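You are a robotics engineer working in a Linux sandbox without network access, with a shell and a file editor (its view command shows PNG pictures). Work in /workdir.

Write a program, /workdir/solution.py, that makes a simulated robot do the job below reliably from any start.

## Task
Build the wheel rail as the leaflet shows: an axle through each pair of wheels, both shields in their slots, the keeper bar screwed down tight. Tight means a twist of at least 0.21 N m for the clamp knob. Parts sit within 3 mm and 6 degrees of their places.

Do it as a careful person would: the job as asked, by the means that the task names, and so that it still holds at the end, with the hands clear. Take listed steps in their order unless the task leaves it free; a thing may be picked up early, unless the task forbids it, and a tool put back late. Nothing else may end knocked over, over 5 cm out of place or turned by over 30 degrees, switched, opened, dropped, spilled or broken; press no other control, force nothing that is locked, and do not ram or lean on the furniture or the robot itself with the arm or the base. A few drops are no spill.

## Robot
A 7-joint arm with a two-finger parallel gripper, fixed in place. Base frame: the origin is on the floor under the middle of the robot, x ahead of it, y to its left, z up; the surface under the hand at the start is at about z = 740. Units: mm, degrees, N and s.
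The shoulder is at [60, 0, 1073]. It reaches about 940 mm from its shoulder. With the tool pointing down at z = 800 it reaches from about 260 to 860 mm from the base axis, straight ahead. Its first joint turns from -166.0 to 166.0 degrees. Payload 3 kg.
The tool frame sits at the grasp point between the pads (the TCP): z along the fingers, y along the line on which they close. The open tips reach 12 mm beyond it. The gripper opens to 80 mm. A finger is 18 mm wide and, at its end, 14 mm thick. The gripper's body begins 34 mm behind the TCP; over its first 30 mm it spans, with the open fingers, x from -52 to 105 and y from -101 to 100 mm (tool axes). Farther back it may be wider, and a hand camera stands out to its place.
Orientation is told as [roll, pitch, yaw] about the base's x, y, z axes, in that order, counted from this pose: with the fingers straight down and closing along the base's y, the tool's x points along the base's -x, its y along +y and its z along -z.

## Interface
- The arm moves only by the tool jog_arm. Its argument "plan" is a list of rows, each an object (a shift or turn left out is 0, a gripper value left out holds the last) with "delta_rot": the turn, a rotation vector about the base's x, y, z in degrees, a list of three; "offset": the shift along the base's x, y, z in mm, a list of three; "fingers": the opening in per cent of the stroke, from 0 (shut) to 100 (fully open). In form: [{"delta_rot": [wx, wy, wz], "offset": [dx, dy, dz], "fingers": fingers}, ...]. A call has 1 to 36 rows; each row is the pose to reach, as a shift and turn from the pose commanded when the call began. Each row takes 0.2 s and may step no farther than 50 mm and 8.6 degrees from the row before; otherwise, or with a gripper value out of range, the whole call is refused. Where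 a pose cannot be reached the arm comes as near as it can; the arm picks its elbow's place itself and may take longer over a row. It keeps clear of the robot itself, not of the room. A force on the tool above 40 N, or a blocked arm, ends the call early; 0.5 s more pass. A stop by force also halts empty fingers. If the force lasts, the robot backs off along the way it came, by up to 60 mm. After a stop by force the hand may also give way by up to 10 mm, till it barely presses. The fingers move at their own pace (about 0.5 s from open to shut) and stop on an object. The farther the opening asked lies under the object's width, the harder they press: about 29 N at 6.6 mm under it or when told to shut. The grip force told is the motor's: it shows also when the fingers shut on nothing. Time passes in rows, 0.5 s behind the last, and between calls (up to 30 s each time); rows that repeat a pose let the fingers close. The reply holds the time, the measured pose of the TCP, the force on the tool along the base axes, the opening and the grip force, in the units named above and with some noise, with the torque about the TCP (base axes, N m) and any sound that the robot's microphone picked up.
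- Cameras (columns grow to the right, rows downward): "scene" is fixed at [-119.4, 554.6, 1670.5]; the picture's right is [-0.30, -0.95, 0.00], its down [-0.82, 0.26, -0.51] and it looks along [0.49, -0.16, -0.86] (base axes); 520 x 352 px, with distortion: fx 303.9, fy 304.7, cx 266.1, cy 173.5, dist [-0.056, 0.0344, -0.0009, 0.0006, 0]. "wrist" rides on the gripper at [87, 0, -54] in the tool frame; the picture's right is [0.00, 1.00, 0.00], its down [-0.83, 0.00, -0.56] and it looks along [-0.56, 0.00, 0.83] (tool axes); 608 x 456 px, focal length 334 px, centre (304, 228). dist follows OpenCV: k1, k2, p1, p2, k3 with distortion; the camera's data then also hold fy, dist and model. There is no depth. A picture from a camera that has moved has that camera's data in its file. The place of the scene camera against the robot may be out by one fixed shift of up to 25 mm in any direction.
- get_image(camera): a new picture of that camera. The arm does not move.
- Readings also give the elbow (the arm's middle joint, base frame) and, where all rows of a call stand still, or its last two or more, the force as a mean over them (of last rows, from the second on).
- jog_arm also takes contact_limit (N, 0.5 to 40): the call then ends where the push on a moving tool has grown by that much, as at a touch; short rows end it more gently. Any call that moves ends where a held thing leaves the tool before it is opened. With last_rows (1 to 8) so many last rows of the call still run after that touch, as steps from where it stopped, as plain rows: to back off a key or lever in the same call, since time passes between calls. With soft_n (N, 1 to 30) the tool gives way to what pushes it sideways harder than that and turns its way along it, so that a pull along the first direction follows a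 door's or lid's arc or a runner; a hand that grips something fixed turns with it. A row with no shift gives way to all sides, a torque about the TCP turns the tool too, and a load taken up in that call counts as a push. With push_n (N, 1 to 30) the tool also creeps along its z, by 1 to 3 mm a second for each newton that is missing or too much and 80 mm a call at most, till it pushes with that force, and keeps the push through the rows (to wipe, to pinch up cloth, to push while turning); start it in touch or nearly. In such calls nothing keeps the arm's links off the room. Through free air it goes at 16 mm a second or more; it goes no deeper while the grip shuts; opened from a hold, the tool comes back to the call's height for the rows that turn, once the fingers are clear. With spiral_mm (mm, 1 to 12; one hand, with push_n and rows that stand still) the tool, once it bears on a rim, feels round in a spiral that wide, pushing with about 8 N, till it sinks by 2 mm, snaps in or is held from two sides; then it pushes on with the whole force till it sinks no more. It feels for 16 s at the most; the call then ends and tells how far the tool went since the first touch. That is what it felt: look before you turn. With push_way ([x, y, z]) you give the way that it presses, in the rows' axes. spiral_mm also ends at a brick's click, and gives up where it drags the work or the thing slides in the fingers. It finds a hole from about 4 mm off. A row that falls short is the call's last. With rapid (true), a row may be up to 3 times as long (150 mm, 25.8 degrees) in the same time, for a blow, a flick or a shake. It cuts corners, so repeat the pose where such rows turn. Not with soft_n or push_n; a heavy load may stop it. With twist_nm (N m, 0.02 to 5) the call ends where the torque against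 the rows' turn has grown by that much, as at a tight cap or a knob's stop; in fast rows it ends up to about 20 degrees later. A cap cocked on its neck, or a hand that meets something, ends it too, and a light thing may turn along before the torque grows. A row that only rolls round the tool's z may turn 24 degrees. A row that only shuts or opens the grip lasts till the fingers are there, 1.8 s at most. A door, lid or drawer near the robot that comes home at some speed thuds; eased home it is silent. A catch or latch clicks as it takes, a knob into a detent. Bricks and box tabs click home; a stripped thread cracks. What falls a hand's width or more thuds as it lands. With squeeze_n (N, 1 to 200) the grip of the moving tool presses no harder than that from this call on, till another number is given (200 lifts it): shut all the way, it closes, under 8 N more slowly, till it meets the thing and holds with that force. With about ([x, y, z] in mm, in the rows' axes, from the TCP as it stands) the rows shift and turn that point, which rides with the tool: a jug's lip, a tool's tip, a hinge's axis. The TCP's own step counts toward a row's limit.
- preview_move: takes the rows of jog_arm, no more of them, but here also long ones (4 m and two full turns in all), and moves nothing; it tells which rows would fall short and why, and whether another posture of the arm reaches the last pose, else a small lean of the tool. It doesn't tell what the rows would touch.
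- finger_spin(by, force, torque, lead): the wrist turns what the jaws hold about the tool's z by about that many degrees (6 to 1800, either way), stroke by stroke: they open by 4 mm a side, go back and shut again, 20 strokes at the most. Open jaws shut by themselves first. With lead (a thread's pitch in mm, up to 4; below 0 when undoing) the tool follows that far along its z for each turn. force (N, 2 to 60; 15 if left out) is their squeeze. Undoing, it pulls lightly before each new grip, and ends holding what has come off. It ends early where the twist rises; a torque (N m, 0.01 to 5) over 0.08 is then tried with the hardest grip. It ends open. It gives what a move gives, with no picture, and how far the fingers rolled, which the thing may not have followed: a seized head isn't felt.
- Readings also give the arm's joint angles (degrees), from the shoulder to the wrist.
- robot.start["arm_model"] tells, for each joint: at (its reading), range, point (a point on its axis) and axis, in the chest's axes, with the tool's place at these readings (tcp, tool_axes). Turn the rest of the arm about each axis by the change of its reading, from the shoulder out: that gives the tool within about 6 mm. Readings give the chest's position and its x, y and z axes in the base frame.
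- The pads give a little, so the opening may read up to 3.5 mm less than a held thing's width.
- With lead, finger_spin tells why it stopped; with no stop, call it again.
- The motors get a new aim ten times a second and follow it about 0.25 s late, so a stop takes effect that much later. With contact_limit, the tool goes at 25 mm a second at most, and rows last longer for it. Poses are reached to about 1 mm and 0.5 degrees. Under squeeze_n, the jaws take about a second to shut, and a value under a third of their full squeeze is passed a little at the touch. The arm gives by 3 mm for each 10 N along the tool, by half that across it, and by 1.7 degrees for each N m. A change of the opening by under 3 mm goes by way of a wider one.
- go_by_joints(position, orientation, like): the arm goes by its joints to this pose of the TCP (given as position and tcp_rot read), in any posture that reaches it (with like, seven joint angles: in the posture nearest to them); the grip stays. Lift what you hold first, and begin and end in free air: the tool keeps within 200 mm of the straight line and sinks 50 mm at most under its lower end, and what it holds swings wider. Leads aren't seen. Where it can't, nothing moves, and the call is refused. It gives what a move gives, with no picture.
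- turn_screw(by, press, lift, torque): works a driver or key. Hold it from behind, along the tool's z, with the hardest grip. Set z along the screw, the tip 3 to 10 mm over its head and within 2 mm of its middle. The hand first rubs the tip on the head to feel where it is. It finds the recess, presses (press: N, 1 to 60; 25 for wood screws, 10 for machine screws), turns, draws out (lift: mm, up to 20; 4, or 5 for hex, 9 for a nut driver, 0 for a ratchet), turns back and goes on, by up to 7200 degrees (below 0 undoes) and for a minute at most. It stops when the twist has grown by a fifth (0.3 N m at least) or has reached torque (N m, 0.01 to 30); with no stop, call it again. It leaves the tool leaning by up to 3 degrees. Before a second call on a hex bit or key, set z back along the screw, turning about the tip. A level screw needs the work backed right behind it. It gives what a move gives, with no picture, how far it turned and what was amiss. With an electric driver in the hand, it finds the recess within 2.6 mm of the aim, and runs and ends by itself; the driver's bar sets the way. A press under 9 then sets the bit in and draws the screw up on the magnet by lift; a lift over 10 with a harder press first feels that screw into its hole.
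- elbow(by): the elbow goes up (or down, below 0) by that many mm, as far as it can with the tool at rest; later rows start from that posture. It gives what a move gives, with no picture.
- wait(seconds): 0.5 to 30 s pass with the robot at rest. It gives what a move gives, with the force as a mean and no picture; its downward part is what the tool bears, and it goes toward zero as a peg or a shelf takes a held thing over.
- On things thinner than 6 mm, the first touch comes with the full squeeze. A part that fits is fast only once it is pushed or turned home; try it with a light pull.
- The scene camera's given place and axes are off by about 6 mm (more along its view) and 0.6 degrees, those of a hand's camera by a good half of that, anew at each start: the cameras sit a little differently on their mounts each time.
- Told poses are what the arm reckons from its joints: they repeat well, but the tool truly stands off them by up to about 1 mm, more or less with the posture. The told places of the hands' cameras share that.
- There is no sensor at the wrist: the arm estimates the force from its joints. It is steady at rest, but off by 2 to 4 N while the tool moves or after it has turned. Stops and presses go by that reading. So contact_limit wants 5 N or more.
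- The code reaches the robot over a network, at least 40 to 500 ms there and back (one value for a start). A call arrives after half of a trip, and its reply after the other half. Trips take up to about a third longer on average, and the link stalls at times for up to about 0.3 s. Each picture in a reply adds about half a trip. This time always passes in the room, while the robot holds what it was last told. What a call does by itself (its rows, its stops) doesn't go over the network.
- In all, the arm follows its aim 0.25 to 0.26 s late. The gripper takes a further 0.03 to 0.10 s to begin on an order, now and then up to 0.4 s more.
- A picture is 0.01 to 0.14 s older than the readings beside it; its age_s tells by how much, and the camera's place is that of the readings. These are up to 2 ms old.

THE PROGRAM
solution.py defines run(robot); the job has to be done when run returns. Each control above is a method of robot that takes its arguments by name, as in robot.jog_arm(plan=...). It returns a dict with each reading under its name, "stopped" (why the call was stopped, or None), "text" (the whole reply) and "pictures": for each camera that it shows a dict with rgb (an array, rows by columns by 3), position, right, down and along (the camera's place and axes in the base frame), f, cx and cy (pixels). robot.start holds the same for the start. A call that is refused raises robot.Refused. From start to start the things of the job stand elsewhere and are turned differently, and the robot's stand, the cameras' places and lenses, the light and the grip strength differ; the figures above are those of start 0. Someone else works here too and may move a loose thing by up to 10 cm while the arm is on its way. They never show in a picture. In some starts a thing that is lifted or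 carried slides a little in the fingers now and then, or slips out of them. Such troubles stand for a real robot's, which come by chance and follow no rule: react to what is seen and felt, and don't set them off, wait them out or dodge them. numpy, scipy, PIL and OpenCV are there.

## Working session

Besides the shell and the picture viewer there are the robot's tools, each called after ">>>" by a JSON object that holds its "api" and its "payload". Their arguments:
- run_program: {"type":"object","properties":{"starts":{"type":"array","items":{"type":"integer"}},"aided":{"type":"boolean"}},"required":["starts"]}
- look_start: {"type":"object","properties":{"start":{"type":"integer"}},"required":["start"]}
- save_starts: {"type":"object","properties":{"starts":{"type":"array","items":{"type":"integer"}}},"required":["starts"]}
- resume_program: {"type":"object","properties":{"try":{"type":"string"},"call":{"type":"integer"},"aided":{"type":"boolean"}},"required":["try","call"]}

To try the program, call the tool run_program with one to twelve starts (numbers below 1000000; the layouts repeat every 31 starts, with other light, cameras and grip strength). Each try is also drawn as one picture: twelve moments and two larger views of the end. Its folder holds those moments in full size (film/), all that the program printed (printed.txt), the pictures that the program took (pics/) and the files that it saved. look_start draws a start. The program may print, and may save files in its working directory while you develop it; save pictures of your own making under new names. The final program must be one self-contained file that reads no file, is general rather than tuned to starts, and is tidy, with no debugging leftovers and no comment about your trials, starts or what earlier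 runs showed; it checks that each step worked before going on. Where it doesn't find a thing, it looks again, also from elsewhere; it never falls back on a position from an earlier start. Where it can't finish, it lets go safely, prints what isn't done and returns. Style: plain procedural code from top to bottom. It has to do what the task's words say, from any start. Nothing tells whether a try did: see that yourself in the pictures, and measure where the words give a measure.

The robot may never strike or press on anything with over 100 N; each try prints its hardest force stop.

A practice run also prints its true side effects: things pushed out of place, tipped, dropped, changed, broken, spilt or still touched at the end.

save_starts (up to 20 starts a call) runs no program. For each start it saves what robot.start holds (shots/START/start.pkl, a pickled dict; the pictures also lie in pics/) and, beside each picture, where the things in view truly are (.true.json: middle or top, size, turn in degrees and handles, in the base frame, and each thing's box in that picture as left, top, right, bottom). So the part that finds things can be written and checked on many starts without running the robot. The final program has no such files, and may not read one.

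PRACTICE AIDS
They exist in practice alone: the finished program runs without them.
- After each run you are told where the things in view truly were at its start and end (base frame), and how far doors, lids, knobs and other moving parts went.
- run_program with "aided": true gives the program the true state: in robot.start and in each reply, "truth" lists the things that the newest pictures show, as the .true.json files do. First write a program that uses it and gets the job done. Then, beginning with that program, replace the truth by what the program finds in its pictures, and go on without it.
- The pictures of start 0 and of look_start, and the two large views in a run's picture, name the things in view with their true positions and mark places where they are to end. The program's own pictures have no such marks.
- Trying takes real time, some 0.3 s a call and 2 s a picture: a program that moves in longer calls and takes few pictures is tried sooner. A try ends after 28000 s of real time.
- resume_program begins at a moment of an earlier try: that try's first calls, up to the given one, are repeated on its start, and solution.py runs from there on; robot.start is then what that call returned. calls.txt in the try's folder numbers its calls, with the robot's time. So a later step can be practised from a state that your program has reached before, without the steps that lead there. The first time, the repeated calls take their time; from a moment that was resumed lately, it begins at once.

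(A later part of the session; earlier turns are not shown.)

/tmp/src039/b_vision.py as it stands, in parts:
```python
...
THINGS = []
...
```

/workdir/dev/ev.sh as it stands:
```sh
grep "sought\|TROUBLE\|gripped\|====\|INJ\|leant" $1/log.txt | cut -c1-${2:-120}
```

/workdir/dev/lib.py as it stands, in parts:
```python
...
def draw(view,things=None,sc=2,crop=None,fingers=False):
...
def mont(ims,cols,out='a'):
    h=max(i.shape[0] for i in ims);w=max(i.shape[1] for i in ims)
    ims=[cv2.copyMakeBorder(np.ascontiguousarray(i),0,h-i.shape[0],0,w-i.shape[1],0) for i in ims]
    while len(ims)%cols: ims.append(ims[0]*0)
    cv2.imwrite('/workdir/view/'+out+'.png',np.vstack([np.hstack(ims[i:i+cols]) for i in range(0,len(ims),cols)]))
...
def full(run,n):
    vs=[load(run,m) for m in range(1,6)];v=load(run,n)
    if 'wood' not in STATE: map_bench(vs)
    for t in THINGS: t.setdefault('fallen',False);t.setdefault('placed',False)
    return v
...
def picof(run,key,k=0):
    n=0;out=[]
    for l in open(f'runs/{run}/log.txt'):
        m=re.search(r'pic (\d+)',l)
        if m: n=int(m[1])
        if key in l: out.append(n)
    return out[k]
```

>>> {"api": "run_program", "payload": {"starts": [124,126,128,129,134,136,137,138,140,141,142,145]}}

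```text
start 124: the program ran to its end; ended at 786 s after 324 calls; force stops 0; side effects: none; picture: runs/039_start124/film.png
truly, at the start (base frame, mm): wheel rail frame middle [472.0, 481.0, 764.0], turned -40.0 degrees; rail wheel middle [56.0, 639.0, 779.0], turned -61.0 degrees; rail wheel middle [99.0, 562.0, 779.0], turned -61.0 degrees; rail wheel middle [110.0, 669.0, 779.0], turned -61.0 degrees; rail wheel middle [153.0, 593.0, 779.0], turned -61.0 degrees; rail wheel middle [164.0, 700.0, 779.0], turned -61.0 degrees; rail wheel middle [207.0, 623.0, 779.0], turned -61.0 degrees; rail wheel middle [218.0, 730.0, 779.0], turned -61.0 degrees; rail wheel middle [261.0, 653.0, 779.0], turned -61.0 degrees; steel axle middle [594.0, 249.0, 766.0], turned -43.0 degrees; steel axle middle [626.0, 219.0, 766.0], turned -43.0 degrees; steel axle middle [658.0, 189.0, 766.0], turned -43.0 degrees; steel axle middle [691.0, 159.0, 766.0], turned -43.0 degrees; side shield middle [287.0, 287.0, 768.0], turned -45.0 degrees; side shield middle [317.0, 317.0, 768.0], turned -45.0 degrees; keeper bar middle [392.0, 389.0, 759.0], turned 140.0 degrees
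truly, at the end (base frame, mm): wheel rail frame middle [472.0, 481.0, 764.0], turned -40.0 degrees; rail wheel middle [462.0, 516.0, 783.0], turned -40.0 degrees; rail wheel middle [411.0, 558.0, 783.0], turned -40.0 degrees; rail wheel middle [511.0, 474.0, 783.0], turned -40.0 degrees; rail wheel middle [386.0, 528.0, 783.0], turned -40.0 degrees; rail wheel middle [559.0, 433.0, 783.0], turned -40.0 degrees; rail wheel middle [437.0, 486.0, 783.0], turned -40.0 degrees; rail wheel middle [534.0, 403.0, 783.0], turned -40.0 degrees; rail wheel middle [486.0, 445.0, 783.0], turned -40.0 degrees; steel axle middle [399.0, 543.0, 784.0], turned -40.0 degrees; steel axle middle [570.0, 270.0, 752.0], turned -154.0 degrees; steel axle middle [625.0, 181.0, 766.0], turned -47.0 degrees; steel axle middle [666.0, 133.0, 752.0], turned 0.0 degrees; side shield middle [280.0, 297.0, 768.0], turned -45.0 degrees; side shield middle [310.0, 327.0, 768.0], turned -45.0 degrees; keeper bar middle [392.0, 389.0, 759.0], turned 140.0 degrees
Trouble: the axle has slipped out of the fingers.
Trouble: the fingers did not get the axle.
Trouble: the axle board is not where it should be.
Trouble: the fingers did not get the axle.
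Trouble: the axle board is not where it should be.
Trouble: the fingers did not get the axle.
Trouble: the axle board is not where it should be.
Trouble: the fingers did not get the axle.
Not built in: axle, axle, axle, shield, shield, keeper, knob, knob

start 126: the program ran to its end; ended at 793 s after 371 calls; force stops 0; side effects: none; picture: runs/039_start126/film.png
truly, at the start (base frame, mm): wheel rail frame middle [524.0, 416.0, 764.0], turned 140.0 degrees; rail wheel middle [120.0, 554.0, 779.0], turned -45.0 degrees; rail wheel middle [182.0, 492.0, 779.0], turned -45.0 degrees; rail wheel middle [164.0, 598.0, 779.0], turned -45.0 degrees; rail wheel middle [226.0, 536.0, 779.0], turned -45.0 degrees; rail wheel middle [207.0, 642.0, 779.0], turned -45.0 degrees; rail wheel middle [270.0, 580.0, 779.0], turned -45.0 degrees; rail wheel middle [251.0, 686.0, 779.0], turned -45.0 degrees; rail wheel middle [313.0, 624.0, 779.0], turned -45.0 degrees; steel axle middle [762.0, 260.0, 766.0], turned -58.0 degrees; steel axle middle [785.0, 223.0, 766.0], turned -58.0 degrees; steel axle middle [809.0, 186.0, 766.0], turned -58.0 degrees; steel axle middle [832.0, 148.0, 766.0], turned -58.0 degrees; side shield middle [329.0, 270.0, 768.0], turned -42.0 degrees; side shield middle [357.0, 301.0, 768.0], turned -42.0 degrees; keeper bar middle [386.0, 334.0, 764.0], turned -42.0 degrees
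truly, at the end (base frame, mm): wheel rail frame middle [524.0, 416.0, 764.0], turned 140.0 degrees; rail wheel middle [438.0, 462.0, 783.0], turned -40.0 degrees; rail wheel middle [463.0, 492.0, 783.0], turned -40.0 degrees; rail wheel middle [487.0, 421.0, 783.0], turned -40.0 degrees; rail wheel middle [512.0, 451.0, 783.0], turned -40.0 degrees; rail wheel middle [536.0, 379.0, 783.0], turned -40.0 degrees; rail wheel middle [561.0, 410.0, 783.0], turned -40.0 degrees; rail wheel middle [586.0, 340.0, 783.0], turned -40.0 degrees; rail wheel middle [611.0, 370.0, 783.0], turned -40.0 degrees; steel axle middle [499.0, 436.0, 784.0], turned -40.0 degrees; steel axle middle [549.0, 395.0, 784.0], turned -40.0 degrees; steel axle middle [598.0, 354.0, 784.0], turned -40.0 degrees; side shield middle [492.0, 377.0, 775.0], turned -39.0 degrees; side shield middle [557.0, 454.0, 775.0], turned -40.0 degrees; keeper bar middle [524.0, 416.0, 787.0], turned -39.0 degrees; clamp knob middle [661.0, 302.0, 784.0], turned 64.0 degrees
The wheel rail is built.

start 128: the program ran to its end; ended at 835 s after 371 calls; force stops 0; side effects: none; picture: runs/039_start128/film.png
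truly, at the start (base frame, mm): wheel rail frame middle [570.0, 461.0, 764.0], turned -39.0 degrees; rail wheel middle [184.0, 682.0, 779.0], turned -49.0 degrees; rail wheel middle [241.0, 616.0, 779.0], turned -49.0 degrees; rail wheel middle [231.0, 723.0, 779.0], turned -49.0 degrees; rail wheel middle [288.0, 656.0, 779.0], turned -49.0 degrees; rail wheel middle [278.0, 763.0, 779.0], turned -49.0 degrees; rail wheel middle [335.0, 697.0, 779.0], turned -49.0 degrees; rail wheel middle [324.0, 804.0, 779.0], turned -49.0 degrees; rail wheel middle [382.0, 737.0, 779.0], turned -49.0 degrees; steel axle middle [688.0, 238.0, 766.0], turned -45.0 degrees; steel axle middle [719.0, 207.0, 766.0], turned -45.0 degrees; steel axle middle [751.0, 176.0, 766.0], turned -45.0 degrees; steel axle middle [782.0, 145.0, 766.0], turned -45.0 degrees; side shield middle [340.0, 280.0, 768.0], turned -43.0 degrees; side shield middle [369.0, 311.0, 768.0], turned -43.0 degrees; keeper bar middle [399.0, 343.0, 764.0], turned -43.0 degrees
truly, at the end (base frame, mm): wheel rail frame middle [570.0, 461.0, 764.0], turned -39.0 degrees; rail wheel middle [483.0, 506.0, 783.0], turned -39.0 degrees; rail wheel middle [509.0, 537.0, 783.0], turned -39.0 degrees; rail wheel middle [533.0, 466.0, 783.0], turned -39.0 degrees; rail wheel middle [558.0, 497.0, 783.0], turned -39.0 degrees; rail wheel middle [583.0, 426.0, 783.0], turned -39.0 degrees; rail wheel middle [608.0, 456.0, 783.0], turned -39.0 degrees; rail wheel middle [632.0, 385.0, 783.0], turned -39.0 degrees; rail wheel middle [657.0, 416.0, 783.0], turned -39.0 degrees; steel axle middle [546.0, 482.0, 784.0], turned -39.0 degrees; steel axle middle [595.0, 441.0, 784.0], turned -39.0 degrees; steel axle middle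 [644.0, 400.0, 784.0], turned -39.0 degrees; side shield middle [539.0, 421.0, 775.0], turned -39.0 degrees; side shield middle [603.0, 499.0, 775.0], turned -39.0 degrees; keeper bar middle [570.0, 461.0, 787.0], turned -39.0 degrees; clamp knob middle [708.0, 348.0, 784.0], turned -8.0 degrees
The wheel rail is built.

start 129: the program ran to its end; ended at 835 s after 412 calls; force stops 0; side effects: none; picture: runs/039_start129/film.png
truly, at the start (base frame, mm): wheel rail frame middle [551.0, 463.0, 764.0], turned -50.0 degrees; rail wheel middle [90.0, 555.0, 779.0], turned -42.0 degrees; rail wheel middle [155.0, 496.0, 779.0], turned -42.0 degrees; rail wheel middle [131.0, 601.0, 779.0], turned -42.0 degrees; rail wheel middle [197.0, 542.0, 779.0], turned -42.0 degrees; rail wheel middle [173.0, 647.0, 779.0], turned -42.0 degrees; rail wheel middle [238.0, 588.0, 779.0], turned -42.0 degrees; rail wheel middle [214.0, 693.0, 779.0], turned -42.0 degrees; rail wheel middle [280.0, 634.0, 779.0], turned -42.0 degrees; steel axle middle [649.0, 203.0, 766.0], turned -44.0 degrees; steel axle middle [681.0, 172.0, 766.0], turned -44.0 degrees; steel axle middle [713.0, 142.0, 766.0], turned -44.0 degrees; steel axle middle [745.0, 111.0, 766.0], turned -44.0 degrees; side shield middle [350.0, 287.0, 768.0], turned -46.0 degrees; side shield middle [380.0, 316.0, 768.0], turned -46.0 degrees; keeper bar middle [412.0, 346.0, 764.0], turned -46.0 degrees
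truly, at the end (base frame, mm): wheel rail frame middle [551.0, 463.0, 764.0], turned -50.0 degrees; rail wheel middle [474.0, 524.0, 783.0], turned -50.0 degrees; rail wheel middle [504.0, 549.0, 783.0], turned -50.0 degrees; rail wheel middle [515.0, 475.0, 783.0], turned -50.0 degrees; rail wheel middle [545.0, 500.0, 783.0], turned -50.0 degrees; rail wheel middle [556.0, 425.0, 783.0], turned -50.0 degrees; rail wheel middle [587.0, 451.0, 783.0], turned -50.0 degrees; rail wheel middle [598.0, 377.0, 783.0], turned 130.0 degrees; rail wheel middle [628.0, 402.0, 783.0], turned -50.0 degrees; steel axle middle [530.0, 487.0, 784.0], turned -50.0 degrees; steel axle middle [572.0, 438.0, 784.0], turned 130.0 degrees; steel axle middle [613.0, 390.0, 784.0], turned -50.0 degrees; side shield middle [513.0, 430.0, 775.0], turned -50.0 degrees; side shield middle [589.0, 495.0, 775.0], turned -50.0 degrees; keeper bar middle [551.0, 462.0, 787.0], turned -50.0 degrees; clamp knob middle [436.0, 599.0, 784.0], turned 161.0 degrees
Trouble: the wheel has slipped out of the fingers.
Trouble: the axle has slipped out of the fingers.
The wheel rail is built.

start 134: the program ran to its end; ended at 1054 s after 473 calls; force stops 0; side effects: none; picture: runs/039_start134/film.png
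truly, at the start (base frame, mm): wheel rail frame middle [451.0, 398.0, 764.0], turned -48.0 degrees; rail wheel middle [68.0, 545.0, 779.0], turned -20.0 degrees; rail wheel middle [150.0, 515.0, 779.0], turned -20.0 degrees; rail wheel middle [89.0, 603.0, 779.0], turned -20.0 degrees; rail wheel middle [172.0, 573.0, 779.0], turned -20.0 degrees; rail wheel middle [110.0, 662.0, 779.0], turned -20.0 degrees; rail wheel middle [193.0, 632.0, 779.0], turned -20.0 degrees; rail wheel middle [131.0, 720.0, 779.0], turned -20.0 degrees; rail wheel middle [214.0, 690.0, 779.0], turned -20.0 degrees; steel axle middle [729.0, 203.0, 766.0], turned -39.0 degrees; steel axle middle [763.0, 175.0, 766.0], turned -39.0 degrees; steel axle middle [798.0, 147.0, 766.0], turned -39.0 degrees; steel axle middle [832.0, 120.0, 766.0], turned -39.0 degrees; side shield middle [269.0, 213.0, 768.0], turned -44.0 degrees; side shield middle [299.0, 243.0, 768.0], turned -44.0 degrees; keeper bar middle [329.0, 275.0, 764.0], turned -44.0 degrees
truly, at the end (base frame, mm): wheel rail frame middle [451.0, 398.0, 764.0], turned -48.0 degrees; rail wheel middle [372.0, 456.0, 783.0], turned 132.0 degrees; rail wheel middle [402.0, 483.0, 783.0], turned -48.0 degrees; rail wheel middle [415.0, 409.0, 783.0], turned -48.0 degrees; rail wheel middle [444.0, 435.0, 783.0], turned -48.0 degrees; rail wheel middle [457.0, 360.0, 783.0], turned -48.0 degrees; rail wheel middle [487.0, 387.0, 783.0], turned -48.0 degrees; rail wheel middle [500.0, 314.0, 783.0], turned -48.0 degrees; rail wheel middle [530.0, 340.0, 783.0], turned -48.0 degrees; steel axle middle [428.0, 421.0, 784.0], turned -48.0 degrees; steel axle middle [472.0, 373.0, 784.0], turned -48.0 degrees; steel axle middle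 [514.0, 326.0, 784.0], turned -48.0 degrees; side shield middle [413.0, 364.0, 775.0], turned -48.0 degrees; side shield middle [489.0, 431.0, 775.0], turned -48.0 degrees; keeper bar middle [451.0, 397.0, 787.0], turned -48.0 degrees; clamp knob middle [570.0, 265.0, 784.0], turned -143.0 degrees
Trouble: the wheel has slipped out of the fingers.
Trouble: the wheel has slipped out of the fingers.
The wheel rail is built.

start 136: the program ran to its end; ended at 776 s after 367 calls; force stops 0; side effects: none; picture: runs/039_start136/film.png
truly, at the start (base frame, mm): wheel rail frame middle [544.0, 505.0, 764.0], turned -49.0 degrees; rail wheel middle [130.0, 591.0, 779.0], turned -21.0 degrees; rail wheel middle [212.0, 560.0, 779.0], turned -21.0 degrees; rail wheel middle [152.0, 649.0, 779.0], turned -21.0 degrees; rail wheel middle [235.0, 618.0, 779.0], turned -21.0 degrees; rail wheel middle [174.0, 707.0, 779.0], turned -21.0 degrees; rail wheel middle [257.0, 676.0, 779.0], turned -21.0 degrees; rail wheel middle [197.0, 765.0, 779.0], turned -21.0 degrees; rail wheel middle [279.0, 734.0, 779.0], turned -21.0 degrees; steel axle middle [698.0, 257.0, 766.0], turned -44.0 degrees; steel axle middle [730.0, 227.0, 766.0], turned -44.0 degrees; steel axle middle [762.0, 196.0, 766.0], turned -44.0 degrees; steel axle middle [793.0, 166.0, 766.0], turned -44.0 degrees; side shield middle [358.0, 287.0, 768.0], turned -45.0 degrees; side shield middle [387.0, 317.0, 768.0], turned -45.0 degrees; keeper bar middle [443.0, 430.0, 759.0], turned -47.0 degrees
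truly, at the end (base frame, mm): wheel rail frame middle [544.0, 505.0, 764.0], turned -49.0 degrees; rail wheel middle [467.0, 565.0, 783.0], turned -49.0 degrees; rail wheel middle [497.0, 591.0, 783.0], turned -49.0 degrees; rail wheel middle [508.0, 517.0, 783.0], turned -49.0 degrees; rail wheel middle [539.0, 543.0, 783.0], turned -49.0 degrees; rail wheel middle [551.0, 468.0, 783.0], turned -49.0 degrees; rail wheel middle [580.0, 494.0, 783.0], turned -49.0 degrees; rail wheel middle [592.0, 420.0, 783.0], turned -49.0 degrees; rail wheel middle [622.0, 446.0, 783.0], turned -49.0 degrees; steel axle middle [523.0, 530.0, 784.0], turned -49.0 degrees; steel axle middle [566.0, 482.0, 784.0], turned -49.0 degrees; steel axle middle [607.0, 433.0, 784.0], turned -49.0 degrees; side shield middle [506.0, 472.0, 775.0], turned -49.0 degrees; side shield middle [582.0, 538.0, 775.0], turned -49.0 degrees; keeper bar middle [544.0, 504.0, 787.0], turned -49.0 degrees; clamp knob middle [429.0, 640.0, 784.0], turned 48.0 degrees
The wheel rail is built.

start 137: the program ran to its end; ended at 782 s after 378 calls; force stops 0; side effects: none; picture: runs/039_start137/film.png
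truly, at the start (base frame, mm): wheel rail frame middle [590.0, 418.0, 764.0], turned -49.0 degrees; rail wheel middle [157.0, 607.0, 779.0], turned -40.0 degrees; rail wheel middle [224.0, 550.0, 779.0], turned -40.0 degrees; rail wheel middle [197.0, 654.0, 779.0], turned -40.0 degrees; rail wheel middle [264.0, 597.0, 779.0], turned -40.0 degrees; rail wheel middle [237.0, 701.0, 779.0], turned -40.0 degrees; rail wheel middle [304.0, 644.0, 779.0], turned -40.0 degrees; rail wheel middle [277.0, 749.0, 779.0], turned -40.0 degrees; rail wheel middle [344.0, 692.0, 779.0], turned -40.0 degrees; steel axle middle [780.0, 252.0, 766.0], turned -36.0 degrees; steel axle middle [815.0, 226.0, 766.0], turned -36.0 degrees; steel axle middle [851.0, 200.0, 766.0], turned -36.0 degrees; steel axle middle [886.0, 173.0, 766.0], turned -36.0 degrees; side shield middle [362.0, 307.0, 768.0], turned -53.0 degrees; side shield middle [396.0, 332.0, 768.0], turned -53.0 degrees; keeper bar middle [431.0, 358.0, 764.0], turned -53.0 degrees
truly, at the end (base frame, mm): wheel rail frame middle [589.0, 417.0, 764.0], turned -49.0 degrees; rail wheel middle [512.0, 477.0, 783.0], turned -49.0 degrees; rail wheel middle [541.0, 502.0, 783.0], turned -49.0 degrees; rail wheel middle [553.0, 429.0, 783.0], turned -49.0 degrees; rail wheel middle [583.0, 454.0, 783.0], turned -49.0 degrees; rail wheel middle [596.0, 380.0, 783.0], turned -49.0 degrees; rail wheel middle [625.0, 405.0, 783.0], turned -49.0 degrees; rail wheel middle [637.0, 332.0, 783.0], turned -49.0 degrees; rail wheel middle [667.0, 358.0, 783.0], turned -49.0 degrees; steel axle middle [568.0, 441.0, 784.0], turned -49.0 degrees; steel axle middle [610.0, 393.0, 784.0], turned -49.0 degrees; steel axle middle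 [652.0, 345.0, 784.0], turned -49.0 degrees; side shield middle [550.0, 385.0, 775.0], turned -49.0 degrees; side shield middle [628.0, 449.0, 775.0], turned -49.0 degrees; keeper bar middle [589.0, 417.0, 787.0], turned -49.0 degrees; clamp knob middle [706.0, 283.0, 784.0], turned 116.0 degrees
The wheel rail is built.

start 138: the program ran to its end; ended at 758 s after 370 calls; force stops 0; side effects: none; picture: runs/039_start138/film.png
truly, at the start (base frame, mm): wheel rail frame middle [503.0, 434.0, 764.0], turned 132.0 degrees; rail wheel middle [119.0, 582.0, 779.0], turned -52.0 degrees; rail wheel middle [173.0, 512.0, 779.0], turned -52.0 degrees; rail wheel middle [168.0, 620.0, 779.0], turned -52.0 degrees; rail wheel middle [222.0, 551.0, 779.0], turned -52.0 degrees; rail wheel middle [216.0, 658.0, 779.0], turned -52.0 degrees; rail wheel middle [271.0, 589.0, 779.0], turned -52.0 degrees; rail wheel middle [265.0, 697.0, 779.0], turned -52.0 degrees; rail wheel middle [319.0, 627.0, 779.0], turned -52.0 degrees; steel axle middle [706.0, 259.0, 766.0], turned -47.0 degrees; steel axle middle [736.0, 227.0, 766.0], turned -47.0 degrees; steel axle middle [766.0, 194.0, 766.0], turned -47.0 degrees; steel axle middle [796.0, 162.0, 766.0], turned -47.0 degrees; side shield middle [370.0, 277.0, 768.0], turned -47.0 degrees; side shield middle [401.0, 306.0, 768.0], turned -47.0 degrees; keeper bar middle [433.0, 336.0, 764.0], turned -47.0 degrees
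truly, at the end (base frame, mm): wheel rail frame middle [503.0, 434.0, 764.0], turned 132.0 degrees; rail wheel middle [497.0, 472.0, 783.0], turned -48.0 degrees; rail wheel middle [453.0, 519.0, 783.0], turned -48.0 degrees; rail wheel middle [539.0, 424.0, 783.0], turned -48.0 degrees; rail wheel middle [424.0, 492.0, 783.0], turned -48.0 degrees; rail wheel middle [510.0, 398.0, 783.0], turned -48.0 degrees; rail wheel middle [467.0, 446.0, 783.0], turned -48.0 degrees; rail wheel middle [552.0, 350.0, 783.0], turned -48.0 degrees; rail wheel middle [581.0, 376.0, 783.0], turned -48.0 degrees; steel axle middle [481.0, 458.0, 784.0], turned -48.0 degrees; steel axle middle [524.0, 411.0, 784.0], turned -48.0 degrees; steel axle middle [567.0, 363.0, 784.0], turned -48.0 degrees; side shield middle [465.0, 402.0, 775.0], turned -48.0 degrees; side shield middle [541.0, 469.0, 775.0], turned -48.0 degrees; keeper bar middle [503.0, 434.0, 787.0], turned -48.0 degrees; clamp knob middle [384.0, 567.0, 784.0], turned -77.0 degrees
The wheel rail is built.

start 140: the program ran to its end; ended at 1020 s after 458 calls; force stops 0; side effects: none; picture: runs/039_start140/film.png
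truly, at the start (base frame, mm): wheel rail frame middle [666.0, 187.0, 764.0], turned -77.0 degrees; rail wheel middle [436.0, 559.0, 779.0], turned -91.0 degrees; rail wheel middle [434.0, 471.0, 779.0], turned -91.0 degrees; rail wheel middle [498.0, 558.0, 779.0], turned -91.0 degrees; rail wheel middle [496.0, 470.0, 779.0], turned -91.0 degrees; rail wheel middle [560.0, 557.0, 779.0], turned -91.0 degrees; rail wheel middle [558.0, 469.0, 779.0], turned -91.0 degrees; rail wheel middle [622.0, 556.0, 779.0], turned -91.0 degrees; rail wheel middle [620.0, 468.0, 779.0], turned -91.0 degrees; steel axle middle [559.0, -89.0, 766.0], turned -85.0 degrees; steel axle middle [563.0, -133.0, 766.0], turned -85.0 degrees; steel axle middle [567.0, -177.0, 766.0], turned -85.0 degrees; steel axle middle [571.0, -221.0, 766.0], turned -85.0 degrees; side shield middle [422.0, 184.0, 768.0], turned -93.0 degrees; side shield middle [464.0, 182.0, 768.0], turned -93.0 degrees; keeper bar middle [508.0, 179.0, 764.0], turned -93.0 degrees
truly, at the end (base frame, mm): wheel rail frame middle [665.0, 187.0, 764.0], turned -77.0 degrees; rail wheel middle [677.0, 223.0, 783.0], turned -76.0 degrees; rail wheel middle [663.0, 285.0, 783.0], turned -77.0 degrees; rail wheel middle [692.0, 160.0, 783.0], turned -77.0 degrees; rail wheel middle [624.0, 276.0, 783.0], turned -77.0 degrees; rail wheel middle [707.0, 98.0, 783.0], turned -77.0 degrees; rail wheel middle [638.0, 213.0, 783.0], turned -76.0 degrees; rail wheel middle [669.0, 89.0, 783.0], turned -77.0 degrees; rail wheel middle [654.0, 151.0, 783.0], turned -77.0 degrees; steel axle middle [658.0, 218.0, 784.0], turned -76.0 degrees; steel axle middle [673.0, 155.0, 784.0], turned -77.0 degrees; steel axle middle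 [688.0, 93.0, 784.0], turned -77.0 degrees; side shield middle [616.0, 175.0, 775.0], turned -76.0 degrees; side shield middle [715.0, 198.0, 775.0], turned -76.0 degrees; keeper bar middle [666.0, 187.0, 787.0], turned -77.0 degrees; clamp knob middle [707.0, 14.0, 784.0], turned 75.0 degrees
Trouble: the wheel has slipped out of the fingers.
Trouble: the axle has slipped out of the fingers.
Trouble: the axle has slipped out of the fingers.
The wheel rail is built.

start 141: the program ran to its end; ended at 937 s after 392 calls; force stops 0; side effects: none; picture: runs/039_start141/film.png
truly, at the start (base frame, mm): wheel rail frame middle [484.0, 479.0, 764.0], turned -59.0 degrees; rail wheel middle [100.0, 603.0, 779.0], turned -28.0 degrees; rail wheel middle [178.0, 562.0, 779.0], turned -28.0 degrees; rail wheel middle [130.0, 658.0, 779.0], turned -28.0 degrees; rail wheel middle [207.0, 616.0, 779.0], turned -28.0 degrees; rail wheel middle [159.0, 712.0, 779.0], turned -28.0 degrees; rail wheel middle [237.0, 671.0, 779.0], turned -28.0 degrees; rail wheel middle [189.0, 767.0, 779.0], turned -28.0 degrees; rail wheel middle [266.0, 725.0, 779.0], turned -28.0 degrees; steel axle middle [791.0, 271.0, 766.0], turned -79.0 degrees; steel axle middle [799.0, 228.0, 766.0], turned -79.0 degrees; steel axle middle [807.0, 185.0, 766.0], turned -79.0 degrees; steel axle middle [815.0, 141.0, 766.0], turned -79.0 degrees; side shield middle [324.0, 301.0, 768.0], turned -47.0 degrees; side shield middle [355.0, 330.0, 768.0], turned -47.0 degrees; keeper bar middle [387.0, 360.0, 764.0], turned -47.0 degrees
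truly, at the end (base frame, mm): wheel rail frame middle [484.0, 479.0, 764.0], turned -59.0 degrees; rail wheel middle [418.0, 551.0, 783.0], turned -59.0 degrees; rail wheel middle [451.0, 571.0, 783.0], turned -59.0 degrees; rail wheel middle [451.0, 497.0, 783.0], turned -59.0 degrees; rail wheel middle [484.0, 517.0, 783.0], turned -59.0 degrees; rail wheel middle [485.0, 442.0, 783.0], turned -59.0 degrees; rail wheel middle [518.0, 462.0, 783.0], turned -59.0 degrees; rail wheel middle [518.0, 387.0, 783.0], turned -59.0 degrees; rail wheel middle [552.0, 407.0, 783.0], turned -59.0 degrees; steel axle middle [534.0, 397.0, 784.0], turned -59.0 degrees; steel axle middle [501.0, 451.0, 784.0], turned -59.0 degrees; steel axle middle [468.0, 507.0, 784.0], turned -59.0 degrees; side shield middle [441.0, 453.0, 775.0], turned -59.0 degrees; side shield middle [528.0, 505.0, 775.0], turned -59.0 degrees; keeper bar middle [485.0, 478.0, 787.0], turned -59.0 degrees; clamp knob middle [577.0, 327.0, 784.0], turned 149.0 degrees
Trouble: the fingers did not get the knob.
The wheel rail is built.

start 142: the program ran to its end; ended at 900 s after 431 calls; force stops 0; side effects: none; picture: runs/039_start142/film.png
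truly, at the start (base frame, mm): wheel rail frame middle [469.0, 531.0, 764.0], turned -31.0 degrees; rail wheel middle [28.0, 710.0, 779.0], turned -67.0 degrees; rail wheel middle [63.0, 629.0, 779.0], turned -67.0 degrees; rail wheel middle [85.0, 735.0, 779.0], turned -67.0 degrees; rail wheel middle [120.0, 654.0, 779.0], turned -67.0 degrees; rail wheel middle [142.0, 759.0, 779.0], turned -67.0 degrees; rail wheel middle [177.0, 678.0, 779.0], turned -67.0 degrees; rail wheel middle [199.0, 784.0, 779.0], turned -67.0 degrees; rail wheel middle [234.0, 703.0, 779.0], turned -67.0 degrees; steel axle middle [618.0, 309.0, 766.0], turned -45.0 degrees; steel axle middle [649.0, 278.0, 766.0], turned -45.0 degrees; steel axle middle [680.0, 247.0, 766.0], turned -45.0 degrees; steel axle middle [711.0, 216.0, 766.0], turned -45.0 degrees; side shield middle [307.0, 344.0, 768.0], turned -41.0 degrees; side shield middle [334.0, 375.0, 768.0], turned -41.0 degrees; keeper bar middle [363.0, 409.0, 764.0], turned -41.0 degrees
truly, at the end (base frame, mm): wheel rail frame middle [469.0, 531.0, 764.0], turned -31.0 degrees; rail wheel middle [431.0, 531.0, 783.0], turned -31.0 degrees; rail wheel middle [397.0, 598.0, 783.0], turned -31.0 degrees; rail wheel middle [487.0, 498.0, 783.0], turned -31.0 degrees; rail wheel middle [377.0, 564.0, 783.0], turned -31.0 degrees; rail wheel middle [562.0, 500.0, 783.0], turned -31.0 degrees; rail wheel middle [451.0, 565.0, 783.0], turned -31.0 degrees; rail wheel middle [542.0, 466.0, 783.0], turned -31.0 degrees; rail wheel middle [507.0, 532.0, 783.0], turned -31.0 degrees; steel axle middle [441.0, 548.0, 784.0], turned -31.0 degrees; steel axle middle [497.0, 515.0, 784.0], turned -31.0 degrees; steel axle middle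 [551.0, 482.0, 784.0], turned -31.0 degrees; side shield middle [442.0, 489.0, 775.0], turned -31.0 degrees; side shield middle [494.0, 575.0, 775.0], turned -31.0 degrees; keeper bar middle [380.0, 425.0, 752.0], turned -42.0 degrees; clamp knob middle [712.0, 127.0, 751.0], turned -35.0 degrees
Trouble: the keeper has slipped out of the fingers.
Trouble: the fingers did not get the keeper.
Trouble: the fingers did not get the keeper.
Trouble: the fingers did not get the keeper.
Trouble: the fingers did not get the keeper.
Trouble: the fingers did not get the keeper.
Trouble: the fingers did not get the keeper.
Trouble: the fingers did not get the keeper.
Trouble: the fingers did not get the keeper.
Trouble: the fingers did not get the keeper.
Trouble: the fingers did not get the keeper.
Trouble: the fingers did not get the keeper.
Not built in: keeper, knob, knob

start 145: the program ran to its end; ended at 872 s after 432 calls; force stops 0; side effects: none; picture: runs/039_start145/film.png
truly, at the start (base frame, mm): wheel rail frame middle [440.0, 518.0, 764.0], turned -51.0 degrees; rail wheel middle [27.0, 727.0, 779.0], turned -65.0 degrees; rail wheel middle [65.0, 648.0, 779.0], turned -65.0 degrees; rail wheel middle [83.0, 754.0, 779.0], turned -65.0 degrees; rail wheel middle [121.0, 674.0, 779.0], turned -65.0 degrees; rail wheel middle [139.0, 780.0, 779.0], turned -65.0 degrees; rail wheel middle [177.0, 701.0, 779.0], turned -65.0 degrees; rail wheel middle [195.0, 807.0, 779.0], turned -65.0 degrees; rail wheel middle [233.0, 728.0, 779.0], turned -65.0 degrees; steel axle middle [578.0, 236.0, 766.0], turned -49.0 degrees; steel axle middle [607.0, 202.0, 766.0], turned -49.0 degrees; steel axle middle [636.0, 169.0, 766.0], turned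 -49.0 degrees; steel axle middle [665.0, 136.0, 766.0], turned -49.0 degrees; side shield middle [243.0, 319.0, 768.0], turned -48.0 degrees; side shield middle [274.0, 347.0, 768.0], turned -48.0 degrees; keeper bar middle [359.0, 421.0, 759.0], turned -48.0 degrees
truly, at the end (base frame, mm): wheel rail frame middle [440.0, 518.0, 764.0], turned -51.0 degrees; rail wheel middle [405.0, 530.0, 783.0], turned -51.0 degrees; rail wheel middle [396.0, 605.0, 783.0], turned -51.0 degrees; rail wheel middle [445.0, 481.0, 783.0], turned -51.0 degrees; rail wheel middle [365.0, 580.0, 783.0], turned -51.0 degrees; rail wheel middle [516.0, 456.0, 783.0], turned -51.0 degrees; rail wheel middle [435.0, 554.0, 783.0], turned -51.0 degrees; rail wheel middle [485.0, 431.0, 783.0], turned -51.0 degrees; rail wheel middle [475.0, 505.0, 783.0], turned -51.0 degrees; steel axle middle [420.0, 542.0, 784.0], turned -51.0 degrees; steel axle middle [460.0, 493.0, 784.0], turned -51.0 degrees; steel axle middle [500.0, 443.0, 784.0], turned -51.0 degrees; side shield middle [401.0, 485.0, 775.0], turned -51.0 degrees; side shield middle [479.0, 549.0, 775.0], turned -51.0 degrees; keeper bar middle [440.0, 517.0, 787.0], turned -51.0 degrees; clamp knob middle [552.0, 379.0, 784.0], turned -79.0 degrees
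Trouble: the wheel has slipped out of the fingers.
Trouble: the shield has slipped out of the fingers.
The wheel rail is built.
```

```bash
cd /workdir; cat dev/lib.py; sh dev/ev.sh runs/039_start124 170 | tail -32; echo; sh dev/ev.sh runs/039_start142 170 | tail -42
```

```text
import pickle,time,glob,sys
t0=time.time()
for f in sorted(glob.glob('/workdir/src/[a-y]_*.py')): exec(compile(open(f).read(),f,'exec'))
np.set_printoptions(precision=2,suppress=True,linewidth=170)
def old(path,corr=True):
    d=pickle.load(open(path,'rb'));p=d['pic']
    N=np.eye(4);a=np.radians(34.2);N[:3,:3]=np.array([[0,1,0],[-np.cos(a),0,-np.sin(a)],[-np.sin(a),0,np.cos(a)]]).T;N[:3,3]=86.6,0,-53.6
    T=np.eye(4);T[:3,:3]=Rotation.from_matrix(np.array([p['right'],p['down'],p['along']]).T).as_matrix()@N[:3,:3].T;T[:3,3]=d['p']
    STATE.setdefault('mount',N@moved(np.eye(4),[-1.66,2.92,-.46],[.34,.1,-.09]) if corr else N);STATE.setdefault('finger margin',1 if corr else 5)
    v=make_view(p,T,d['opening']);v['truth']=d['truth'];return v
def ps(m): return np.r_[m[:3,3],Rotation.from_matrix(m[:3,:3]).as_euler('xyz',degrees=True)]
def draw(view,things=None,sc=2,crop=None,fingers=False):
    im=cv2.resize((255*(view['rgb'][:,:,::-1]/255)**.75).astype('B'),None,fx=sc,fy=sc,interpolation=cv2.INTER_CUBIC)
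    px=[visible_edges(t,view)[1] for t in (THINGS if things is None else things)]
    if fingers:
        for s,p in view['fingers']:
            P=apply(p,s['edges'][:,0]);px.append(project(view,P[~hidden(P,camera(view)[:3,3],view['fingers'])])[0])
    for x,y in np.vstack(px+[np.zeros((0,2))]): cv2.circle(im,(int((x+.5)*sc),int((y+.5)*sc)),int(sc>=2),(255,0,255),-1)
    im=im[::-1,::-1]
    if crop: im=im[int(crop[1]*sc):int(crop[3]*sc),int(crop[0]*sc):int(crop[2]*sc)]
    return im
def mont(ims,cols,out='a'):
    h=max(i.shape[0] for i in ims);w=max(i.shape[1] for i in ims)
    ims=[cv2.copyMakeBorder(np.ascontiguousarray(i),0,h-i.shape[0],0,w-i.shape[1],0) for i in ims]
    while len(ims)%cols: ims.append(ims[0]*0)
    cv2.imwrite('/workdir/view/'+out+'.png',np.vstack([np.hstack(ims[i:i+cols]) for i in range(0,len(ims),cols)]))
def tune(kind,build,par,pairs,steps=(1,.4,.15),spread=None,axes=None):
    """pairs: (thing, views). coordinate search on sizes"""
    def score(p,w):
        SHAPES[kind]=make_shape(build(**p),step=1.2);s=[]
        for t,vs in pairs:
            for u,_ in pairs: u['lost']=u.get('solo') and u is not t
            for v in vs:
                P,q,n=visible_edges(t,v)
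                if len(P): g=edge_profiles(v,q,n,3);k=np.exp(-.5*(np.arange(-6,7)/2/w)**2);s.append(np.sqrt(g+3)@k/k.sum())
        return np.concatenate(s).mean()
    for st,w in zip(steps,(1.2,.6,.3)):
        for rep in range(2):
            score(par,w)
            if spread:
                for t,vs in pairs:
                    for u,_ in pairs: u['lost']=u.get('solo') and u is not t
                    t['share']=fit(t,vs,spread)
            b=score(par,w)
            for k in par:
                for d in (st,-st):
                    n=0
                    while n<5 and (s:=score({**par,k:par[k]+d},w))>b: b=s;par[k]+=d;n+=1
                    if n: break
    score(par,w);print(kind,{k:round(v,2) for k,v in par.items()})
    for t,_ in pairs: print('  ',ps(t['pose']),round(t.get('share',0),2))
import json,os
def load(run,n,state=True):
    run=glob.glob(f'/workdir/runs/{run}')[0]
    d=pickle.load(open(f'{run}/v{n:03d}.pkl','rb'))
    fs=sorted(glob.glob(run+'/pics/*_wrist.png'));fs=fs[1:]
    v=make_view({'rgb':cv2.imread(fs[n-1])[:,:,::-1],'f':333.8,'cx':304,'cy':228},d['tool'],d['opening'])
    if state:
        STATE.clear();STATE['missed']=[];STATE.update(d['state']);THINGS[:]=d['things'];TOOL['pose']=d['TOOL']['pose']
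        if isinstance(STATE.get('bare spots'),list): STATE['bare spots']=np.array([[*p[:2,3],r] for r,p in STATE['bare spots']])
        for t in THINGS:
            if t['on'] and t['on']['id']==-1: t['on']=TOOL
    return v
def log(*a): print(*[ps(x) if getattr(x,'shape',0)==(4,4) else round(x,2) if isinstance(x,float) else x for x in a])
def full(run,n):
    vs=[load(run,m) for m in range(1,6)];v=load(run,n)
    if 'wood' not in STATE: map_bench(vs)
    for t in THINGS: t.setdefault('fallen',False);t.setdefault('placed',False)
    return v
import re
def picof(run,key,k=0):
    n=0;out=[]
    for l in open(f'runs/{run}/log.txt'):
        m=re.search(r'pic (\d+)',l)
        if m: n=int(m[1])
        if key in l: out.append(n)
    return out[k]
132 ==== DONE 4 wheel
141 gripped wheel 19.80 [0.07 0.18 -0.24] [671.3 85.8 800.0 33.7 -0.00 0.00] True
155 ==== DONE 5 wheel
164 gripped wheel 19.80 [0.24 -0.27 0.16] [683.5 72.9 800.0 46.5 -0.00 0.00] True
178 ==== DONE 6 wheel
188 gripped wheel 19.80 [-0.38 0.37 -0.04] [707.1 81.6 800.0 37.8 -0.00 0.00] True
203 ==== DONE 7 wheel
212 gripped wheel 19.80 [-0.09 -0.04 0.06] [747.0 77.8 800.0 41.7 -0.00 0.00] True
227 ==== DONE 8 wheel
237 gripped axle 6.80 [0.08 0.05 0.28] [588.7 24.9 766.0 22.6 -0.00 0.00] True
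265 ==== DONE 9 axle
275 gripped axle 6.80 [0.22 -0.42 0.18] [606.7 21.1 766.0 26.2 -0.00 0.00] True
281 TROUBLE the axle has slipped out of the fingers [598.7 366.4 882.5 179.8 -0.40 -131.9] 0.00
303 sought axle True [620.1 258.1 766.1 0.00 20.3 -138.9]
329 gripped axle 10.40 [0.06 0.09 -0.22] [616.6 24.7 766.0 80.1 9.52 -1.61] False
331 TROUBLE the fingers did not get the axle [620.1 258.6 797.8 -180.0 9.60 -75.5] 59.80
341 TROUBLE the axle board is not where it should be [641.6 333.9 912.4 -157.8 -24.1 -164.9] 79.60
375 sought axle True [617.7 246.3 766.8 -0.00 -17.4 91.0]
398 gripped axle 10.40 [-0.41 -0.18 -0.32] [608.8 25.1 771.4 90.9 -0.15 -3.98] False
400 TROUBLE the fingers did not get the axle [612.1 258.5 803.1 -176.0 -0.20 -64.1] 41.40
410 TROUBLE the axle board is not where it should be [639.7 321.9 913.5 -157.8 -24.3 -165.7] 79.90
445 sought axle True [618.0 243.0 764.5 -0.00 -17.6 101.6]
470 gripped axle 11.20 [-0.44 0.23 1.34] [605.3 24.8 768.6 99.7 -1.34 -9.73] False
471 TROUBLE the fingers did not get the axle [609.6 253.8 800.8 -170.7 -3.00 -55.8] 41.00
482 TROUBLE the axle board is not where it should be [640.1 318.8 912.9 -157.8 -24.4 -165.8] 79.90
530 sought axle True [663.7 130.7 763.1 0.00 -15.7 -119.7]
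556 gripped axle 0.00 [-0.52 0.51 -0.16] [618.9 11.0 765.9 95.2 -0.92 1.35] False
558 TROUBLE the fingers did not get the axle [667.8 118.4 797.4 178.4 -0.90 -74.0] 69.10
581 sought axle True [587.8 233.5 750.8 -0.00 -1.27 115.7]
637 sought axle True [583.0 243.1 750.1 -0.00 -0.67 115.9]
689 sought axle True [574.9 259.2 750.9 0.00 -0.92 116.1]
741 sought axle True [571.8 264.7 752.0 0.00 -0.00 116.7]

333 ==== DONE 11 axle
343 gripped axle 7.20 [0.18 -0.25 0.02] [686.0 18.3 766.2 26.5 0.00 0.00] True
368 ==== DONE 12 axle
381 gripped shield 3.40 [0.10 -0.23 0.39] [464.7 53.8 788.2 85.2 0.00 -0.00] True
408 ==== DONE 13 shield
422 gripped shield 3.40 [-0.04 -0.04 -0.40] [422.8 54.2 788.2 84.8 -0.00 -0.00] True
449 ==== DONE 14 shield
461 gripped keeper 16.00 [0.05 -0.17 0.18] [509.0 53.5 781.1 85.4 -0.33 0.06] True
466 TROUBLE the keeper has slipped out of the fingers [457.1 517.4 882.9 179.6 -0.20 -32.0] 0.00
491 sought keeper True [368.3 411.9 757.7 -104.8 -0.08 -42.5]
520 gripped keeper 18.60 [-0.17 0.16 -0.04] [540.9 50.2 762.8 -92.8 -0.27 -4.22] False
521 TROUBLE the fingers did not get the keeper [405.8 416.0 763.1 176.0 0.00 137.4] 29.60
531 sought keeper True [368.1 411.6 757.6 104.2 0.06 137.5]
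556 gripped keeper 18.60 [-0.05 -0.30 0.07] [542.2 52.9 762.9 -95.4 -0.49 -4.75] False
558 TROUBLE the fingers did not get the keeper [387.5 432.6 763.0 175.2 0.20 137.4] 29.60
568 sought keeper True [369.4 410.2 756.7 -103.9 0.45 -42.5]
593 gripped keeper 18.60 [0.43 -0.37 0.00] [540.4 50.2 762.5 -92.7 -0.16 -4.53] False
594 TROUBLE the fingers did not get the keeper [406.5 415.1 762.5 175.5 -0.30 137.2] 29.60
604 sought keeper True [368.1 411.1 758.0 -104.2 0.07 -42.5]
629 gripped keeper 18.60 [0.38 0.20 -0.50] [542.0 52.8 763.2 -95.4 -0.41 -4.84] False
631 TROUBLE the fingers did not get the keeper [387.4 432.4 763.1 175.3 0.10 137.6] 29.60
641 sought keeper True [368.5 410.8 757.0 104.2 -0.14 137.5]
668 gripped keeper 18.60 [-0.10 0.20 0.52] [540.3 50.3 762.6 -92.8 -0.28 -4.41] False
670 TROUBLE the fingers did not get the keeper [405.5 415.7 762.1 175.6 0.00 137.3] 29.60
680 sought keeper True [368.5 410.5 757.1 -104.1 0.16 -42.5]
704 gripped keeper 18.60 [0.41 -0.49 0.06] [541.7 52.8 762.6 -95.4 -0.31 -4.72] False
706 TROUBLE the fingers did not get the keeper [387.9 431.7 763.0 175.4 -0.10 137.5] 29.60
716 sought keeper True [367.7 411.2 757.6 104.3 0.04 137.4]
741 gripped keeper 18.60 [-0.29 0.34 0.47] [539.9 50.2 762.9 -92.8 -0.26 -4.61] False
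742 TROUBLE the fingers did not get the keeper [405.1 415.1 762.6 175.4 -0.10 137.3] 30.40
752 sought keeper True [367.3 410.8 757.6 104.4 -0.04 137.4]
779 gripped keeper 18.60 [0.15 0.14 0.15] [541.2 52.9 762.9 -95.5 -0.41 -4.49] False
780 TROUBLE the fingers did not get the keeper [386.6 431.4 763.2 175.5 -0.10 137.4] 29.60
790 sought keeper True [367.0 410.9 757.7 -104.2 -0.12 -42.6]
820 gripped keeper 18.60 [0.80 -0.40 0.29] [541.0 52.9 763.0 -95.5 -0.44 -4.74] False
821 TROUBLE the fingers did not get the keeper [386.9 432.1 763.4 175.1 0.20 137.4] 29.60
831 sought keeper True [367.0 411.5 757.1 -104.3 -0.16 -42.6]
858 gripped keeper 18.60 [0.02 -0.05 0.34] [539.7 50.3 762.7 -92.9 -0.49 -4.40] False
859 TROUBLE the fingers did not get the keeper [404.6 415.4 762.4 175.4 0.20 137.4] 29.60
869 sought keeper True [367.4 410.8 757.6 104.3 0.00 137.4]
896 gripped keeper 18.60 [0.45 -0.49 0.37] [541.2 52.9 762.9 -95.5 -0.43 -4.57] False
897 TROUBLE the fingers did not get the keeper [386.9 431.9 763.0 175.5 0.00 137.6] 29.60
```

```bash
cd /workdir && cat > /tmp/a.py <<'E'
exec(open('dev/lib.py').read())
ims=[]
r='039_start124'
for key,k,d in (('sought',0,0),('gripped axle',2,0),('did not get',0,1),('board is not',0,0),('sought',5,0),('sought',7,0)):
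    n=picof(r,key,k)+d; v=full(r,n); ims.append(draw(v,[t for t in THINGS if t['kind']=='axle' and t['fallen']],sc=1)); print(n)
r='039_start142'
for key,k,d in (('sought',0,0),('gripped keeper',1,0),('did not get',0,1)):
    n=picof(r,key,k)+d; v=full(r,n); ims.append(draw(v,[t for t in THINGS if t['kind']=='keeper'],sc=1)); print(n)
mont(ims,3)
E
python /tmp/a.py; grep -n "" runs/039_start124/log.txt | awk -F: '{split($2,a," "); if (a[1]>=300 && a[1]<=345) print}' | grep -v fallen | cut -c1-220
```

```text
45
46
47
50
101
107
62
64
65
332:300     . 8  [587.9 240.5 954.4] [-0.29 -0.24 0.02] [0.00 0.00 0.14] [1.3, 1.3, -1.8] 0.08 79.90 0.00 [32, 13, -8, 119, 2, 47, -2] 
333:300   pic 44
334:303     . 8  [641.3 334.1 912.8] [0.24 -0.30 -0.23] [-0.16 0.03 0.27] [0.5, 0.7, -0.4] 0.16 79.90 0.00 [40, 54, -11, 57, -5, 97, 11] 
335:303   pic 45
354:303 sought axle True [620.1 258.1 766.1 0.00 20.3 -138.9]
355:313     . 9  [609.4 249.2 882.3] [-0.16 0.31 0.30] [-0.06 0.07 -0.02] [2.1, 0.4, -0.2] 0.11 79.90 0.10 [28, 23, -4, 117, 3, 37, -19] 
356:313   pic 46
357:313     . fits [0.71 0.48 0.58 0.50 0.48]
358:313 measure axle 0.71 0.95 [0.09 -0.03 -0.04 -0.36 0.00 0.08]
359:317     . 12  [621.4 254.5 882.1] [0.40 -0.02 0.10] [-0.19 0.10 -0.16] [-2.0, 0.9, 0.6] 0.08 79.90 0.10 [10, 26, 12, 113, 6, 40, -87] 
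360:322     . 5 {'contact_limit': 12} [620.8 254.3 787.5] [-0.20 -0.22 -0.20] [-0.16 0.00 -0.18] [0.5, -0.3, -0.5] -0.09 59.00 0.10 [12, 37, 10, 112, 6, 30, -88] 
361:324     . 6 {'contact_limit': 9} [620.1 258.2 765.8] [0.06 0.12 -0.21] [-0.19 0.10 -0.16] [0.6, 1.8, 0.3] 0.11 59.00 0.00 [13, 40, 10, 111, 5, 28, -88] 
362:326     . 2 {'squeeze_n': 200} [620.5 258.1 766.3] [0.46 0.02 0.29] [0.06 -0.04 1.10] [3.7, 1.3, -0.7] 0.58 15.80 32.40 [12, 40, 11, 111, 5, 28, -89] 
363:326     . jammed 15.80
364:329     . 12  [619.8 257.9 796.3] [-0.38 -0.19 -1.80] [0.36 -0.05 -0.15] [0.9, -0.5, -3.6] 0.08 10.40 31.50 [11, 36, 11, 112, 6, 30, -88] 
365:329 gripped axle 10.40 [0.06 0.09 -0.22] [616.6 24.7 766.0 80.1 9.52 -1.61] False
366:331     . 2  [620.1 258.6 797.8] [0.04 0.57 0.24] [-0.16 -0.04 -0.58] [1.5, -0.9, -1.5] -0.07 59.80 0.20 [12, 35, 11, 112, 5, 31, -88] 
367:331 TROUBLE the fingers did not get the axle [620.1 258.6 797.8 -180.0 9.60 -75.5] 59.80
368:331   pic 47
369:335     . 16  [693.8 220.3 911.8] [0.02 0.04 0.56] [0.19 -0.03 -0.08] [1.4, 1.7, -1.0] 0.28 79.60 0.00 [14, 54, 0, 57, 13, 98, -16] 
370:335   pic 48
371:338     . 8  [588.2 240.4 954.8] [-0.15 -0.19 0.42] [0.13 -0.05 -0.04] [3.6, 1.2, -1.0] -0.13 79.60 0.10 [30, 13, -6, 119, 2, 47, -1] 
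372:338   pic 49
373:341     . 8  [641.6 333.9 912.4] [0.34 -0.34 -0.63] [-0.08 -0.26 -0.11] [2.1, 0.3, 0.4] 0.04 79.60 0.00 [38, 54, -7, 57, -8, 97, 13] 
374:341   pic 50
375:341 measure frame 0.77 0.96 [-0.11 0.13 -0.00 -0.00 0.00 0.04]
376:341 measure axle board 0.14 0.61 [-4.55 -4.84 0.00 -0.00 -0.00 -1.76]
377:341 TROUBLE the axle board is not where it should be [641.6 333.9 912.4 -157.8 -24.1 -164.9] 79.60
378:341   pic 51
```

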